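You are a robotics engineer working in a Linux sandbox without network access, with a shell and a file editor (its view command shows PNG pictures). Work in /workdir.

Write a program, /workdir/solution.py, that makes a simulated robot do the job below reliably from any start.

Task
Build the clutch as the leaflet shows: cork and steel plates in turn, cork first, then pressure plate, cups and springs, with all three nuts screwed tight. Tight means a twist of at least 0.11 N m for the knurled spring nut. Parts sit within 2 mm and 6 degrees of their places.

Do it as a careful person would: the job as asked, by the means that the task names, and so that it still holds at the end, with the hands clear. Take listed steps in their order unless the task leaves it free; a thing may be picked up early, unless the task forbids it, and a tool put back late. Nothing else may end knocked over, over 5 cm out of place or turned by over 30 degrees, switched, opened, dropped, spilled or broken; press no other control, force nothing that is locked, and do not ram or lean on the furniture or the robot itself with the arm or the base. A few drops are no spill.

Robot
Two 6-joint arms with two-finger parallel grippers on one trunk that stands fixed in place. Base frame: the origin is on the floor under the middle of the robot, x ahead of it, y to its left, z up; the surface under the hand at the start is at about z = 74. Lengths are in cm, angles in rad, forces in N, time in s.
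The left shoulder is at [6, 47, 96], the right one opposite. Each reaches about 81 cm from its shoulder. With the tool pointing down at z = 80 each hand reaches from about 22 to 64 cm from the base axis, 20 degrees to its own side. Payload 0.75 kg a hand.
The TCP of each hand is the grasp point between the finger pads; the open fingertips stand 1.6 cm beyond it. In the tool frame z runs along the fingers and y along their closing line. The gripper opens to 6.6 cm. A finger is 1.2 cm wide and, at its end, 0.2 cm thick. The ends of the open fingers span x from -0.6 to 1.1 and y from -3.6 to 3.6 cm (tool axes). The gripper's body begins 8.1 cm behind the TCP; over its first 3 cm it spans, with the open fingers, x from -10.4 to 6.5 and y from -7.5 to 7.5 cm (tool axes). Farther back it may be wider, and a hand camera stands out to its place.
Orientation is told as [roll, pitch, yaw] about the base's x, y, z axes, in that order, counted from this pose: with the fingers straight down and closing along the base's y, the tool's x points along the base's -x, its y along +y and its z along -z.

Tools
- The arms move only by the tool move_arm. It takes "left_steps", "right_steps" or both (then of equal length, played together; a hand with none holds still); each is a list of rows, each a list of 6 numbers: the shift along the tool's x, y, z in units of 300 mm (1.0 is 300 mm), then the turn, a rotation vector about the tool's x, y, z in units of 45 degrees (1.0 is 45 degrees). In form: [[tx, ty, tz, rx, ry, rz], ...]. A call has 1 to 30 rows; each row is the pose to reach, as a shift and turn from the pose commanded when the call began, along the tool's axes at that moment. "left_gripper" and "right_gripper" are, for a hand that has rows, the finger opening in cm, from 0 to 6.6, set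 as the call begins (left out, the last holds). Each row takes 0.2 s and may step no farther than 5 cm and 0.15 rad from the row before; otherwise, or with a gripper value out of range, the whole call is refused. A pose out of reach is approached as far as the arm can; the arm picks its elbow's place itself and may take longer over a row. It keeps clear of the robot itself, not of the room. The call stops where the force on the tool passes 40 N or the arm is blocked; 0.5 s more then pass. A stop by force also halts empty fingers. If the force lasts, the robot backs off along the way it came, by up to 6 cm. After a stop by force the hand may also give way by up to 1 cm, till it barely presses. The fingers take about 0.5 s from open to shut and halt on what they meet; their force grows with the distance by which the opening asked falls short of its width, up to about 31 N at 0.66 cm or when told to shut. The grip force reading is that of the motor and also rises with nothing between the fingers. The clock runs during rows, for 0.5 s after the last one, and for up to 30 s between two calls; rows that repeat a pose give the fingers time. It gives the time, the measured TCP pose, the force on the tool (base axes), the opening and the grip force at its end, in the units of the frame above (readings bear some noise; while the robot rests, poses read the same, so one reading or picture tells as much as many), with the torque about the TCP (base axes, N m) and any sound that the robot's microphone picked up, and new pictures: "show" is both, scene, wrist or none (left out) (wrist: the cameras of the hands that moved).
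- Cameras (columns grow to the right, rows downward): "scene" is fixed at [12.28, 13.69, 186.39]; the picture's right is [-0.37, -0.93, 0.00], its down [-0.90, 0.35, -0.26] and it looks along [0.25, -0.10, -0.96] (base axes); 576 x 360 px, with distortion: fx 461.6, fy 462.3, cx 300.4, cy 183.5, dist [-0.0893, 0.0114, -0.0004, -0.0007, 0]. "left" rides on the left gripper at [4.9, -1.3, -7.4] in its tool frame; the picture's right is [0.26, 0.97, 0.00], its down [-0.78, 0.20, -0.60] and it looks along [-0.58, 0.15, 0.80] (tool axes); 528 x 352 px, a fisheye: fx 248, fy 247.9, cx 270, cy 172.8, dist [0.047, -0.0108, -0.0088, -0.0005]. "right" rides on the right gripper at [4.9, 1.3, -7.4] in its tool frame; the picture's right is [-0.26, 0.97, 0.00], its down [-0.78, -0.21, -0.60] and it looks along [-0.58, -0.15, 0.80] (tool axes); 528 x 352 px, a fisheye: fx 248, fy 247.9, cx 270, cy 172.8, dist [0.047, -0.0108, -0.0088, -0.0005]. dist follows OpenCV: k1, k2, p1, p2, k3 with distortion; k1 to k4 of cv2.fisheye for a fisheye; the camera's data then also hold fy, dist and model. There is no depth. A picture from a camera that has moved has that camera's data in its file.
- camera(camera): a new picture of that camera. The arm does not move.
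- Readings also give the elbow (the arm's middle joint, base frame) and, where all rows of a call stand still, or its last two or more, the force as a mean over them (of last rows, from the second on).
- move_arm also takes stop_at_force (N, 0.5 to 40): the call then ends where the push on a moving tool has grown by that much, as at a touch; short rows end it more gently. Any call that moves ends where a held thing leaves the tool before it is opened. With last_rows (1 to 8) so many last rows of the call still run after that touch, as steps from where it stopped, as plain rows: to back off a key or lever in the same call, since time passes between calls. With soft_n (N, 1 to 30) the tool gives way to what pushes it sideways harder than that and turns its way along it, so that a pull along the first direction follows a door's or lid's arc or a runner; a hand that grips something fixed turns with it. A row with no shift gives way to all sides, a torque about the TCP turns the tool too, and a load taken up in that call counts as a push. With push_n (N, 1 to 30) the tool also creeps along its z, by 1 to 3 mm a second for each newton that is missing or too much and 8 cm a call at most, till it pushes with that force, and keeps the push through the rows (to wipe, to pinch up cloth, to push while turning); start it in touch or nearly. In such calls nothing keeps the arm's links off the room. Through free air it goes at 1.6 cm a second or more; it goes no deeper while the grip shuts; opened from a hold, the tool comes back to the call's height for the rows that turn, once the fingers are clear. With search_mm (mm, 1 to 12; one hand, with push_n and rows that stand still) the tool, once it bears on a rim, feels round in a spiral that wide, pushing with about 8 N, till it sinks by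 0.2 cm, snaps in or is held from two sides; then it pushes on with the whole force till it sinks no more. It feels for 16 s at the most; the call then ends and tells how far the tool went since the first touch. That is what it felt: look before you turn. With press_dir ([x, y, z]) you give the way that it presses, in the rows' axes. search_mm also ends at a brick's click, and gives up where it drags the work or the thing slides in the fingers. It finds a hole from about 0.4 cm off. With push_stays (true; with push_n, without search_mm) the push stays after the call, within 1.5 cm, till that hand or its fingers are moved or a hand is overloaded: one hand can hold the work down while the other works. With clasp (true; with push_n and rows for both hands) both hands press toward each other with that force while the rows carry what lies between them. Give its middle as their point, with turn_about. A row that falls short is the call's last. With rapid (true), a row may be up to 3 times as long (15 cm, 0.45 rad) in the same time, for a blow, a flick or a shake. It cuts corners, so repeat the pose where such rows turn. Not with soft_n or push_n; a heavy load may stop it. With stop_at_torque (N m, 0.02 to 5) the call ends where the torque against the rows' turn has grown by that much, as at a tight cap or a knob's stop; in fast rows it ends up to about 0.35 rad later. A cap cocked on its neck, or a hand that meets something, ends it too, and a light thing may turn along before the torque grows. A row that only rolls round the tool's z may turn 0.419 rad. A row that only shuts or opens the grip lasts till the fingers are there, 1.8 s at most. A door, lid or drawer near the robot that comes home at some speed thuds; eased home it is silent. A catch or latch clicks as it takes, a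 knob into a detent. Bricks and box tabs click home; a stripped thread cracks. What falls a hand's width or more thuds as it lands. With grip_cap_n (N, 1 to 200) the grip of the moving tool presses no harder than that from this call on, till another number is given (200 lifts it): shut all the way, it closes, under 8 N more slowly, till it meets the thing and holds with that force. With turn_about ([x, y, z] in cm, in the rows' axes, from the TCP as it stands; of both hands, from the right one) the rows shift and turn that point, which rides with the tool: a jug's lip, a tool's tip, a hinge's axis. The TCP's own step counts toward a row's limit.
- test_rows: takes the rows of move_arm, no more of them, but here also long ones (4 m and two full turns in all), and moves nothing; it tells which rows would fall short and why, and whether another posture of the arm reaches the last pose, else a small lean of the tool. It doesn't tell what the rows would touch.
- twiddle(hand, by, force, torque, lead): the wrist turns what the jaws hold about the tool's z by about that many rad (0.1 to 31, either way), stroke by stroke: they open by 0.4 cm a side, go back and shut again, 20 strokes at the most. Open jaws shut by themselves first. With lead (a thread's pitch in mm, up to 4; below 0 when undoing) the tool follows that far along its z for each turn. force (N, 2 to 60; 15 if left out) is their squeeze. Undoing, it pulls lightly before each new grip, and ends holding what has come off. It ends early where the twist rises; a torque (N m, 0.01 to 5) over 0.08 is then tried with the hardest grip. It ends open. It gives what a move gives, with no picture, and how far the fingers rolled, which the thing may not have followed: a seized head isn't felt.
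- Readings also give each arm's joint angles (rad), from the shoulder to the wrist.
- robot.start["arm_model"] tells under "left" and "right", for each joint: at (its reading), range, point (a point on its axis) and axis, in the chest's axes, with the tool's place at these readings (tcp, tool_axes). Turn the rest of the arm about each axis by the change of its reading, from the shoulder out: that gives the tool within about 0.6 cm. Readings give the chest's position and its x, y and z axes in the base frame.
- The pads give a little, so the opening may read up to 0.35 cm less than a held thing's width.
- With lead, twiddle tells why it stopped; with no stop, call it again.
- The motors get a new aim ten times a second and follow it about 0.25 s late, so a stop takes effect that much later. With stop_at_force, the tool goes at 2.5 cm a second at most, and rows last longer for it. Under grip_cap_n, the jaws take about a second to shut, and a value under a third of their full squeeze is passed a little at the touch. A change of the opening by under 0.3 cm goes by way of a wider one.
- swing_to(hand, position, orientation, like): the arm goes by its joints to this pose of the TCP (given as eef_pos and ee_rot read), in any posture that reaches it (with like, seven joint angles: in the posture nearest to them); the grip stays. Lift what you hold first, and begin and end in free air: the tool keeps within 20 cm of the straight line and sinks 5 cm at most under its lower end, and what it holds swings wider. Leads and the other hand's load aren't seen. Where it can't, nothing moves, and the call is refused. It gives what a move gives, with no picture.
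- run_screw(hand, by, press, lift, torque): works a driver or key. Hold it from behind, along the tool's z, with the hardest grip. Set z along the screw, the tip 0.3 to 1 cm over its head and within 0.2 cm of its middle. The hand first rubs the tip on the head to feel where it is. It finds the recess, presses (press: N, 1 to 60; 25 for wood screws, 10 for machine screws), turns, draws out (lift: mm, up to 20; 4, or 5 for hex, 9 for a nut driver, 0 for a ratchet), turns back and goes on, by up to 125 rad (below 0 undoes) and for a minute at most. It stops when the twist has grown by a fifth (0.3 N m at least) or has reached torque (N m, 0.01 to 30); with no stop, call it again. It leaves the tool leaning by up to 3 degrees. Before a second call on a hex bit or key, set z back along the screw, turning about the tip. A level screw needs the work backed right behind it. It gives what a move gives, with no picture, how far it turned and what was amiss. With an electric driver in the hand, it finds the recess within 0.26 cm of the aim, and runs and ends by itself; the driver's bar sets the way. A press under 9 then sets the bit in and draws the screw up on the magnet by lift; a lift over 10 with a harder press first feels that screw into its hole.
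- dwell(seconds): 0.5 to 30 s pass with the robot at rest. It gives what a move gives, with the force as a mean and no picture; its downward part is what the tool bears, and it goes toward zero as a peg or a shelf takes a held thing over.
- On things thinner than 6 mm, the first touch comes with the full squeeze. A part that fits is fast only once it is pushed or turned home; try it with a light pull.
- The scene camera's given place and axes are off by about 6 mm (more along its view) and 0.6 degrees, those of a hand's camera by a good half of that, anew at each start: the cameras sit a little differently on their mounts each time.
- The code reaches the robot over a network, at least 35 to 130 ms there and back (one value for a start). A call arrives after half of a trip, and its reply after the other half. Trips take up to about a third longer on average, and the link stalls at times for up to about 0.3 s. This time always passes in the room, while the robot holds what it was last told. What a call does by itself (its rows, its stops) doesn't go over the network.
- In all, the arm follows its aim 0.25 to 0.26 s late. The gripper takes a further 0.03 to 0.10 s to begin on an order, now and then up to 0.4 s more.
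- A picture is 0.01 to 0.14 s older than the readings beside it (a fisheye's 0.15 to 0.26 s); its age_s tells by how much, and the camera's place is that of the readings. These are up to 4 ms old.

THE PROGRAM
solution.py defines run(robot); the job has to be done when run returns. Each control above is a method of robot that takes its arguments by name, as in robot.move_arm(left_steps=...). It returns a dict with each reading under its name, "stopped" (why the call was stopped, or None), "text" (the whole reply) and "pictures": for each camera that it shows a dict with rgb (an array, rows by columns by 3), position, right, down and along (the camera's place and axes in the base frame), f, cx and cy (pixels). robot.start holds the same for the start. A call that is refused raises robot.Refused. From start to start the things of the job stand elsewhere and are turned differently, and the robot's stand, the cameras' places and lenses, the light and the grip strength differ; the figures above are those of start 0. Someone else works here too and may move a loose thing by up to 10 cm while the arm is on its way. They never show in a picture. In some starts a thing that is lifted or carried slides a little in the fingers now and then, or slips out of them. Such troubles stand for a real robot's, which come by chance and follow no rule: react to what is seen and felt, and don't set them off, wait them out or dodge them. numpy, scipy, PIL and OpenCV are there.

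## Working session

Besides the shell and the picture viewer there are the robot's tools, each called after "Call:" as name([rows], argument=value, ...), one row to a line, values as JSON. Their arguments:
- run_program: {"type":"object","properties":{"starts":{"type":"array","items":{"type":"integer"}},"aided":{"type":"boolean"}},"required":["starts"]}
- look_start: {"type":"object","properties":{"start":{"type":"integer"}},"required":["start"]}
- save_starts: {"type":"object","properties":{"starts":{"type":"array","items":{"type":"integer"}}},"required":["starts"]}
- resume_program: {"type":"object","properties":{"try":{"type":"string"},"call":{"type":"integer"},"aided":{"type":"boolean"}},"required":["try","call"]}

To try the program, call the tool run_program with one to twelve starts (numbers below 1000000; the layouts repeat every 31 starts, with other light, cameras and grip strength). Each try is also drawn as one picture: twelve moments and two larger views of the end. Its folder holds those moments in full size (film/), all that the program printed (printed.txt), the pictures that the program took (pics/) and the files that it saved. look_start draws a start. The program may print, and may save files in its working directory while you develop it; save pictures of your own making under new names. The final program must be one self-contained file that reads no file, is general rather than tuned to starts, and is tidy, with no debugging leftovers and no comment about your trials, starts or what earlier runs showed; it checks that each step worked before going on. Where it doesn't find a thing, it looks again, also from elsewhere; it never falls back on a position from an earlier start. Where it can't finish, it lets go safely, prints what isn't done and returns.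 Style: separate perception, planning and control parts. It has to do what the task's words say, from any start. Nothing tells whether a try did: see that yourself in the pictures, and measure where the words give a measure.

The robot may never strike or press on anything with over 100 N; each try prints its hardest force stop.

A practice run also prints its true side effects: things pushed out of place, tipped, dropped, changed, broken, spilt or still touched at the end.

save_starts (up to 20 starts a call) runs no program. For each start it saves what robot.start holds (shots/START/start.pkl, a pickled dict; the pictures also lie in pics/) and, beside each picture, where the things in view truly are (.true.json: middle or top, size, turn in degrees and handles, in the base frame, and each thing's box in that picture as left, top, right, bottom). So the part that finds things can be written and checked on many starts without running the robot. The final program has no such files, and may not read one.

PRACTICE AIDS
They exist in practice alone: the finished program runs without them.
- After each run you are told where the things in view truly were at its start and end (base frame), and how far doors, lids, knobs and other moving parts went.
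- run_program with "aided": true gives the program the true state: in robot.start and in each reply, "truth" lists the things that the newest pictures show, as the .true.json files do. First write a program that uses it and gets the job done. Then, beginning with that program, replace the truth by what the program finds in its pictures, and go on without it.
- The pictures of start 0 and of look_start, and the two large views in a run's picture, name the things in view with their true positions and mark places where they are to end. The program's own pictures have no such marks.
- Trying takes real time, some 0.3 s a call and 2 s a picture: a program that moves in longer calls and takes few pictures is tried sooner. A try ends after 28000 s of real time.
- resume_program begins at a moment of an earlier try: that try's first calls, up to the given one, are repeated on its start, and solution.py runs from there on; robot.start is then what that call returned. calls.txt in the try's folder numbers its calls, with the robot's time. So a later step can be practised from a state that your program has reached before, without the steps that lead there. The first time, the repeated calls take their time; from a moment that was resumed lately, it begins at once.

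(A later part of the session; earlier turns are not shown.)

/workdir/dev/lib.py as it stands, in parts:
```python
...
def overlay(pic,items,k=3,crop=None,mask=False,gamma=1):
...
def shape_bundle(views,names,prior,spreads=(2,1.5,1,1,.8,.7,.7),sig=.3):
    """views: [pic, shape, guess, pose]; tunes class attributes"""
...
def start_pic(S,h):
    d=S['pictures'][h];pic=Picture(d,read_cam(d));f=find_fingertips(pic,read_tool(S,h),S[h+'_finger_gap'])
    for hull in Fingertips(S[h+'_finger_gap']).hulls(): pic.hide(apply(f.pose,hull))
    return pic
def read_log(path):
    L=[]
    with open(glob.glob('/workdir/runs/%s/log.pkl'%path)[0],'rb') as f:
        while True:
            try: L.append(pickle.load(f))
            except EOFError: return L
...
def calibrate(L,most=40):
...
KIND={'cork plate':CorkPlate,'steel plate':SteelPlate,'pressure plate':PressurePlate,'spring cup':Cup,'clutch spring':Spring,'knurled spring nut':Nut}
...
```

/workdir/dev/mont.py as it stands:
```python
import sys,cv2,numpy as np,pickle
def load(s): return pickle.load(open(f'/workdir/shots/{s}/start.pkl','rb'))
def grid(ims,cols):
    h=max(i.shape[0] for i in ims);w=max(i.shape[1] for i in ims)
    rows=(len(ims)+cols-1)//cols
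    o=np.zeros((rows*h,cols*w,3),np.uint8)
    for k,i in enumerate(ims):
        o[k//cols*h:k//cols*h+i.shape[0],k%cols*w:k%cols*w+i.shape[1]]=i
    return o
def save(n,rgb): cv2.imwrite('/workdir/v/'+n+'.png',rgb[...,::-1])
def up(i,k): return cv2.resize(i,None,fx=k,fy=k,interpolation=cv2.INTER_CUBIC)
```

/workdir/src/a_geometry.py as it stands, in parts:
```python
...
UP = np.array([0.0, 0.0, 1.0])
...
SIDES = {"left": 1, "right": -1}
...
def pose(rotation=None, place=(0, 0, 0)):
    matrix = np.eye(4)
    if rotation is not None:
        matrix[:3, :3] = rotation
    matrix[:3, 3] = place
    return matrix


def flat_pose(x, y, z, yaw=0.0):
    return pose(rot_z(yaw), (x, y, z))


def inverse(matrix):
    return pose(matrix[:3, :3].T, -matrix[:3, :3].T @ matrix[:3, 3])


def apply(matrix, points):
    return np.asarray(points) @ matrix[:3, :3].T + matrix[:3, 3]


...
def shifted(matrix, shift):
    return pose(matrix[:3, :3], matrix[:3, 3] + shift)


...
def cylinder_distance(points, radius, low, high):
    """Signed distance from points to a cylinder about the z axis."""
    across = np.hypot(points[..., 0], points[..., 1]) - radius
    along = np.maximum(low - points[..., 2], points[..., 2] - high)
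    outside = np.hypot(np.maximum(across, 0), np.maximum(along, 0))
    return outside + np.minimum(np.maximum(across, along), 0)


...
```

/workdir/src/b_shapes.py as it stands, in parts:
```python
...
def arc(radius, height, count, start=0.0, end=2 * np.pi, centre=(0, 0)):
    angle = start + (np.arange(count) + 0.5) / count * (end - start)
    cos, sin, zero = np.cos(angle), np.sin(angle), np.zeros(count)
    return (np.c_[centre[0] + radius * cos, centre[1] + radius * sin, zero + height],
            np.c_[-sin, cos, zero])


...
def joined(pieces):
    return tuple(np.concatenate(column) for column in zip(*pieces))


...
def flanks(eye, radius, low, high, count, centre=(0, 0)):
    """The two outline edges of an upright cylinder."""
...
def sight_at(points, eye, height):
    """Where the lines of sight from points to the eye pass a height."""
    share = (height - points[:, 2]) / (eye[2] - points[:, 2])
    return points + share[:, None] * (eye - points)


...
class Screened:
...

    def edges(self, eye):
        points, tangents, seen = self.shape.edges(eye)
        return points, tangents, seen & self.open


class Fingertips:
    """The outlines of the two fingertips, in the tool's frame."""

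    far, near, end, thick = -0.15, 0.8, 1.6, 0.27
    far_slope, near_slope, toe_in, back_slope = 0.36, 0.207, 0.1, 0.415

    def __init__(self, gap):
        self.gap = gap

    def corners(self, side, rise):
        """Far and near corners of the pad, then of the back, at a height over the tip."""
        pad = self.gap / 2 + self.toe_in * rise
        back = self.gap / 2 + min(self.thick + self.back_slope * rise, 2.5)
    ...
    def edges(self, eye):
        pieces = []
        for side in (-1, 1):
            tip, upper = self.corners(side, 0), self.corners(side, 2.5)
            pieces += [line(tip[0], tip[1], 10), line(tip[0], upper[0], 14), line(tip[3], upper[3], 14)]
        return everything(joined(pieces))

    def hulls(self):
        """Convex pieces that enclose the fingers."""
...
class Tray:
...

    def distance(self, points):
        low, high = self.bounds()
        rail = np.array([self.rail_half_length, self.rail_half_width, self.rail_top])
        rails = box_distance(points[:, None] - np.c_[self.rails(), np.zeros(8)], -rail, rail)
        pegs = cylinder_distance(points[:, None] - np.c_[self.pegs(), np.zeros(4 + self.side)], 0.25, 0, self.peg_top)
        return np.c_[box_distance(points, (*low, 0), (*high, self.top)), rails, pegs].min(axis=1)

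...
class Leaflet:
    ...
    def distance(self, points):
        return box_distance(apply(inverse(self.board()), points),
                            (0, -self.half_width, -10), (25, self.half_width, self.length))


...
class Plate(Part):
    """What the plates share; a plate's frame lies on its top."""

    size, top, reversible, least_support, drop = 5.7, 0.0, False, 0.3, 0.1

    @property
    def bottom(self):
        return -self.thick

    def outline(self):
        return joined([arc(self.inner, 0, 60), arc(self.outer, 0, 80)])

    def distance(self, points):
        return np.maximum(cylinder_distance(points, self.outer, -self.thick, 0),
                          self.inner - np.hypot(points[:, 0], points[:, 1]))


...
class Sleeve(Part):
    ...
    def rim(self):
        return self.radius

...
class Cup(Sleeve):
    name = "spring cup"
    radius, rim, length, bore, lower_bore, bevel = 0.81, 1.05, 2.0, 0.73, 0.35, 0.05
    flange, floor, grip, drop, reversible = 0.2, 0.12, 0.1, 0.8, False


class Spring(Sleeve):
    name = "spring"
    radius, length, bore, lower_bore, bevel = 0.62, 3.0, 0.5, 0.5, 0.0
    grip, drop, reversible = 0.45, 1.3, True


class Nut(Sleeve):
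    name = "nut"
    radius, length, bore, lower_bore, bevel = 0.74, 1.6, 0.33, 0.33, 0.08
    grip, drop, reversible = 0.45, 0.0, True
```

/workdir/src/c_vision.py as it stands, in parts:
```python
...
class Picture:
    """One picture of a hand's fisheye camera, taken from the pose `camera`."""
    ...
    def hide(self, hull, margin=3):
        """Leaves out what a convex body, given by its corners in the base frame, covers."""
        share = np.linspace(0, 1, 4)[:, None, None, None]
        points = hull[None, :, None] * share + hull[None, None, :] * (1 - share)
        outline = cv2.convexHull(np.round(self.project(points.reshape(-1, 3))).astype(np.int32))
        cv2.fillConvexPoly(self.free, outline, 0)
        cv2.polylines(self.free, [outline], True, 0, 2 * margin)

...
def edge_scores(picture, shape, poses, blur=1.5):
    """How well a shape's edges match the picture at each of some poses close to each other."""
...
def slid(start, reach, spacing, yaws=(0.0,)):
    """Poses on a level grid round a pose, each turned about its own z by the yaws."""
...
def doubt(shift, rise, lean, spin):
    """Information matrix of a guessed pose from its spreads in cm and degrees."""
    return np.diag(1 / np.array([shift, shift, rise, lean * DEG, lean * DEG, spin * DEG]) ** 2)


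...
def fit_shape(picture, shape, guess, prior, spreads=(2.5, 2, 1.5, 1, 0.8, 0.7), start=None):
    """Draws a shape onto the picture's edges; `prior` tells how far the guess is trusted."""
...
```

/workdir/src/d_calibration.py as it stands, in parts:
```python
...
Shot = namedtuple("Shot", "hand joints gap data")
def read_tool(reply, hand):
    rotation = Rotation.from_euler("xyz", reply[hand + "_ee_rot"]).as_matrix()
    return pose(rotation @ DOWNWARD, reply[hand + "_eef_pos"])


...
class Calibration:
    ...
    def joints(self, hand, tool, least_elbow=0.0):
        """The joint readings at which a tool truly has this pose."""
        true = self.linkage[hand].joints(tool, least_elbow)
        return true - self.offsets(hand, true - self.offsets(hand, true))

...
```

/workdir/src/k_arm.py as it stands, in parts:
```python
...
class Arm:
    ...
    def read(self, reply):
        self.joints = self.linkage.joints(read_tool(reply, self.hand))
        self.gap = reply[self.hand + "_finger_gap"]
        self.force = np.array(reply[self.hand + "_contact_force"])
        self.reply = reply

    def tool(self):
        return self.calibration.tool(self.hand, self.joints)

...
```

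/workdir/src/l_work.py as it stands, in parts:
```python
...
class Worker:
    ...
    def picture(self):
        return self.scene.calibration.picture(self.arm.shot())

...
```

View /workdir/v/a.png

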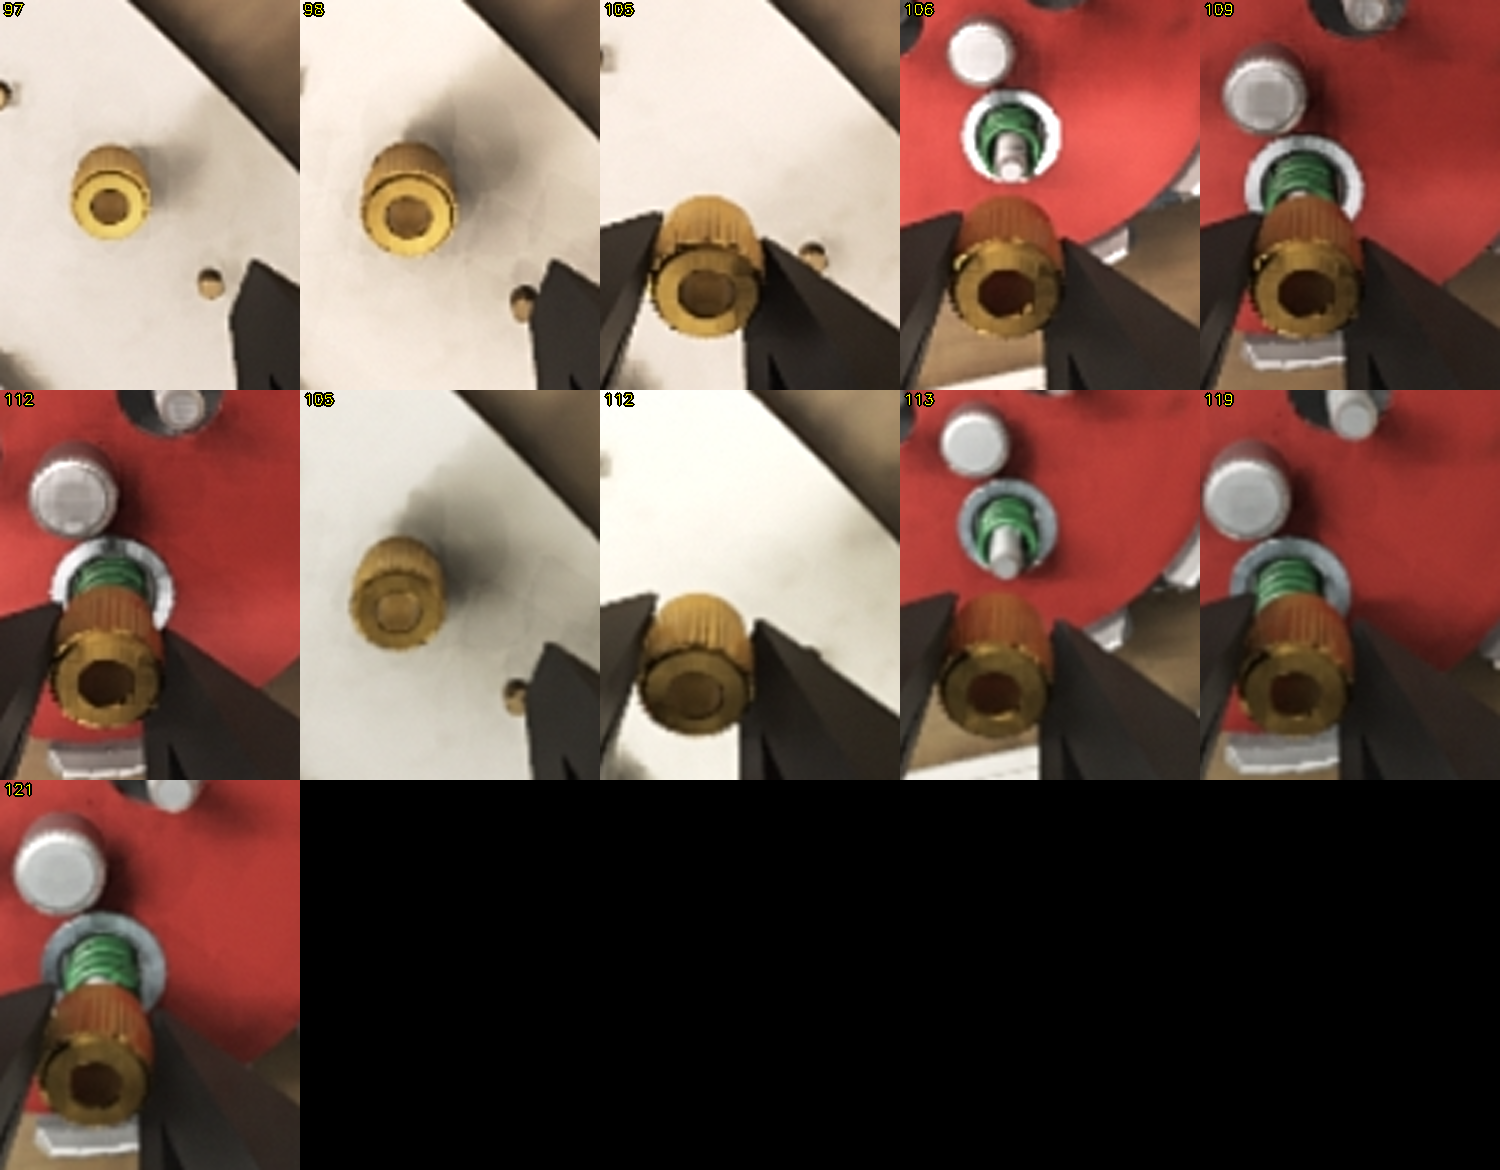

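```bash
cd /workdir; python3 - <<'E'
p='src/b_shapes.py';s=open(p).read()
old=s[s.index("    def edges(self, eye):\n        half = self.length / 2\n"):s.index("    def distance(self, points):\n        return cylinder_distance(points, self.rim")]
new='''    def edges(self, eye):
        half, upper = self.length / 2, eye[2] > 0 or self.reversible
        near = np.sign(eye[2]) * half
        bearing = np.arctan2(eye[1], eye[0])
        front = self.face if upper else self.radius - self.bevel
        points, tangents = joined([
            arc(front, near, 24), arc(self.bore if upper else self.lower_bore, near, 16),
            arc(self.radius if upper else self.rim, np.sign(near) * (self.bevel - half), 24,
                bearing - np.pi, bearing + np.pi),
            flanks(eye, self.radius, -half + 0.15, half - 0.15, 10)])
        seen = np.ones(len(points), bool)
        for height, radius in ((near, front), (0.5 * near, self.radius), (-0.6 * near, self.radius)):
            behind = (height - points[:, 2]) * near > 0.05
            seen &= ~behind | (np.hypot(*sight_at(points, eye, height)[:, :2].T) > radius - 0.02)
        return points, tangents, seen

'''
s=s.replace(old,new)
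s=s.replace("    @property\n    def rim(self):\n        return self.radius\n","    @property\n    def rim(self):\n        return max(self.radius, self.face)\n")
s=s.replace("radius, rim, length, bore, lower_bore, bevel = 0.81, 1.05,","radius, face, length, bore, lower_bore, bevel = 0.81, 1.05,")
s=s.replace("radius, length, bore, lower_bore, bevel = 0.62, 3.0, 0.5, 0.5, 0.0","radius, face, length, bore, bevel = 0.62, 0.62, 3.0, 0.48, 0.0")
s=s.replace("radius, length, bore, lower_bore, bevel = 0.74, 1.6, 0.33, 0.33, 0.08","radius, face, length, bore, bevel = 0.74, 0.68, 1.6, 0.33, 0.08")
open(p,'w').write(s)
E
cd dev; cat > u3.py <<'E'
from lib import *
V=[]
for run in ['016_start24','016_start26','017_start24','017_start26','017_start28','018_start55']:
    L=read_log(run);cal,SH,tr=calibrate(L,18)
    for k,(n,kw,r) in enumerate(L):
        if k<18 or not isinstance(r,dict): continue
        for h in SIDES:
            if h not in r.get('pictures',{}): continue
            sh=Shot(h,cal.linkage[h].joints(read_tool(r,h)),r[h+'_finger_gap'],r['pictures'][h]);pic=None
            for t in r.get('truth',[]):
                if t['name'] not in KIND or 'plate' in t['name'] or t['tilt']>2: continue
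                c=np.array(t['centre']);tool=cal.tool(h,sh.joints);loc=apply(inverse(tool),c)
                held=np.linalg.norm(loc-(.3,0,1.8))<1.2 and sh.gap<2.2 and c[2]>78.5 and not 79.4<c[2]<84
                if not(held or (c[2]<77 and np.linalg.norm(loc)<9)): continue
                pic=pic or cal.picture(sh);s=KIND[t['name']]();P=slid(flat_pose(*c),1.5,.1);g=P[np.argmax(edge_scores(pic,s,P,1.2))]
                f=fit_shape(pic,s,g,doubt(.3,.02,.7,1),(1.5,1,.8,.7))
                if f.support>.35: V.append((s.name,held,sh.data,pic.camera,sh.gap,tool,f.pose,c[2],run,k))
    print(run,len(V),flush=True)
pickle.dump(V,open('sviews.pkl','wb'))
E
time python3 u3.py; cat > u4.py <<'E'
from lib import *
V=pickle.load(open('sviews.pkl','rb'))
def mk(v):
    pic=Picture(v[2],v[3])
    for hull in Fingertips(v[4]).hulls(): pic.hide(apply(v[5],hull))
    return pic
for cls in (Nut,Cup,Spring):
    W=[v for v in V if v[0]==cls.name][::2][:40];views=[[mk(v),cls(),shifted(v[6],(v[7]-v[6][2,3])*UP),v[6]] for v in W]
    def rep():
        for held in (0,1):
            F=[(fit_shape(p,s,g,doubt(.3,.3,1,1),(1.5,1,.8,.7)),g) for (p,s,g,T),v in zip(views,W) if v[1]==held]
            dz=np.array([f.pose[2,3]-g[2,3] for f,g in F]);print(cls.name,held,len(F),'dz %.2f +- %.2f support %.2f'%(dz.mean(),dz.std(),np.mean([f.support for f,g in F])))
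    rep();shape_bundle(views,['radius','face','bore','bevel'],doubt(.3,.05,.7,1),sig=.1);rep()
    if cls is Nut: ims=[]
    ims+=[overlay(p,[(s,T)],5,(60,70)) for p,s,g,T in views[1:20:4]]
save('a',grid(ims,5))
E
python3 u4.py
```

```text
016_start24 36
016_start26 74
017_start24 110
017_start26 137
017_start28 162
018_start55 187
nut 0 15 dz -0.07 +- 0.12 support 0.57
nut 1 4 dz -0.05 +- 0.10 support 0.62
radius 0.744(0.004), face 0.637(0.004), bore 0.352(0.004), bevel 0.081(0.016)
nut 0 15 dz -0.02 +- 0.12 support 0.65
nut 1 4 dz -0.00 +- 0.06 support 0.69
spring cup 0 23 dz -0.05 +- 0.06 support 0.67
spring cup 1 11 dz -0.00 +- 0.05 support 0.61
radius 0.800(0.006), face 1.043(0.003), bore 0.750(0.003), bevel 0.084(0.023)
spring cup 0 23 dz -0.04 +- 0.08 support 0.66
spring cup 1 11 dz 0.03 +- 0.05 support 0.65
spring 0 30 dz -0.13 +- 0.09 support 0.63
spring 1 10 dz -0.06 +- 0.09 support 0.53
radius 0.625(0.003), face 0.554(0.003), bore 0.552(0.004), bevel 0.090(0.021)
spring 0 30 dz -0.00 +- 0.13 support 0.66
spring 1 10 dz -0.04 +- 0.14 support 0.60
real	1m0.413s
user	0m56.386s
sys	0m2.300s
```

View /workdir/v/a.png

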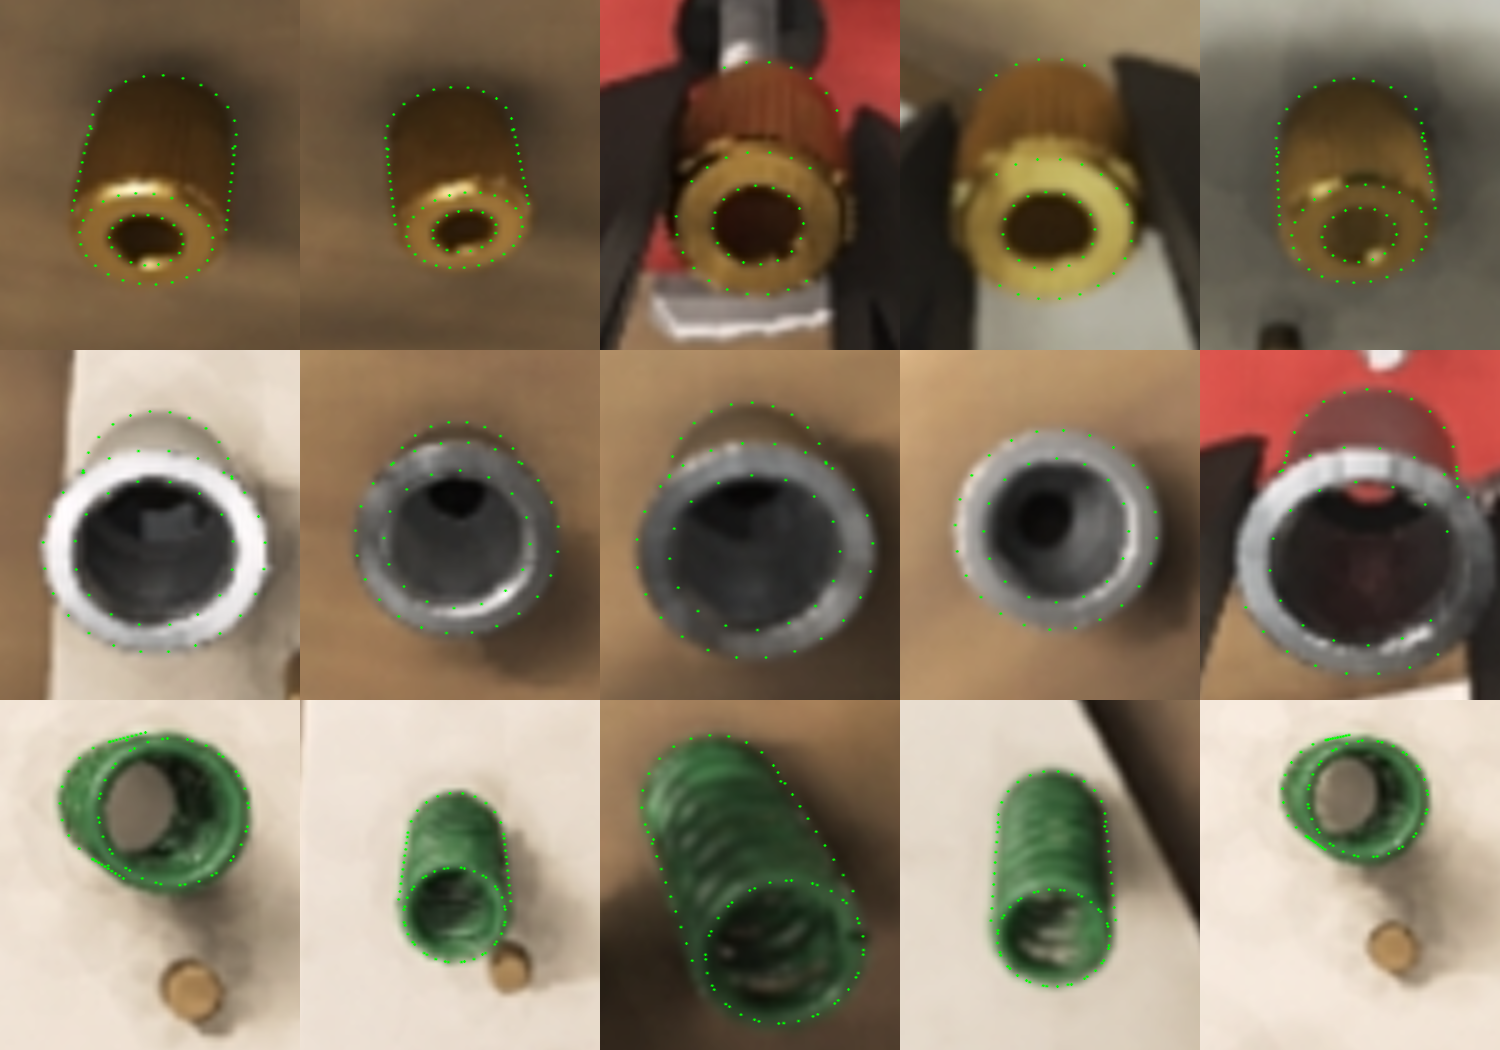

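```bash
cd /workdir; ls; ls src exp dev; wc -l src/*.py exp/*.py; cat build.sh
```

```text
__pycache__
build.sh
dev
exp
pics
runs
shots
solution.py
src
start0
v
dev:
__pycache__
base.py
bviews.pkl
f1.py
g1.py
g2.py
g3.py
g4.py
g5.py
g6.py
g7.py
h1.py
h2.py
harness.py
kin.pkl
kin.py
lib.py
mont.py
sviews.pkl
t1.py
t10.py
t11.py
t12.py
t13.py
t2.py
t3.py
t4.py
t5.py
t6.py
t7.py
t8.py
t9.py
tr.py
u1.py
u2.py
u3.py
u4.py

exp:
e1.py
e2.py
e3.py
e4.py
e5.py
e6.py
e7.py

src:
a_geometry.py
b_shapes.py
c_vision.py
d_calibration.py
e_scene.py
h_space.py
i_plan.py
k_arm.py
l_work.py
  183 src/a_geometry.py
  422 src/b_shapes.py
  287 src/c_vision.py
  143 src/d_calibration.py
   80 src/e_scene.py
   97 src/h_space.py
  195 src/i_plan.py
  136 src/k_arm.py
  163 src/l_work.py
   55 exp/e1.py
   23 exp/e2.py
   18 exp/e3.py
   67 exp/e4.py
   75 exp/e5.py
   20 exp/e6.py
   38 exp/e7.py
 2002 total
#!/bin/bash
# build.sh            -> final solution.py ;  build.sh exp.py -> solution.py with harness + experiment
cd /workdir
if [ -z "$1" ]; then cat src/*.py > solution.py; else (echo "import os;os.environ['OPENBLAS_NUM_THREADS']='1'"; cat src/*.py dev/harness.py "$@") > solution.py; fi
python3 -m py_compile solution.py && wc -l solution.py
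```

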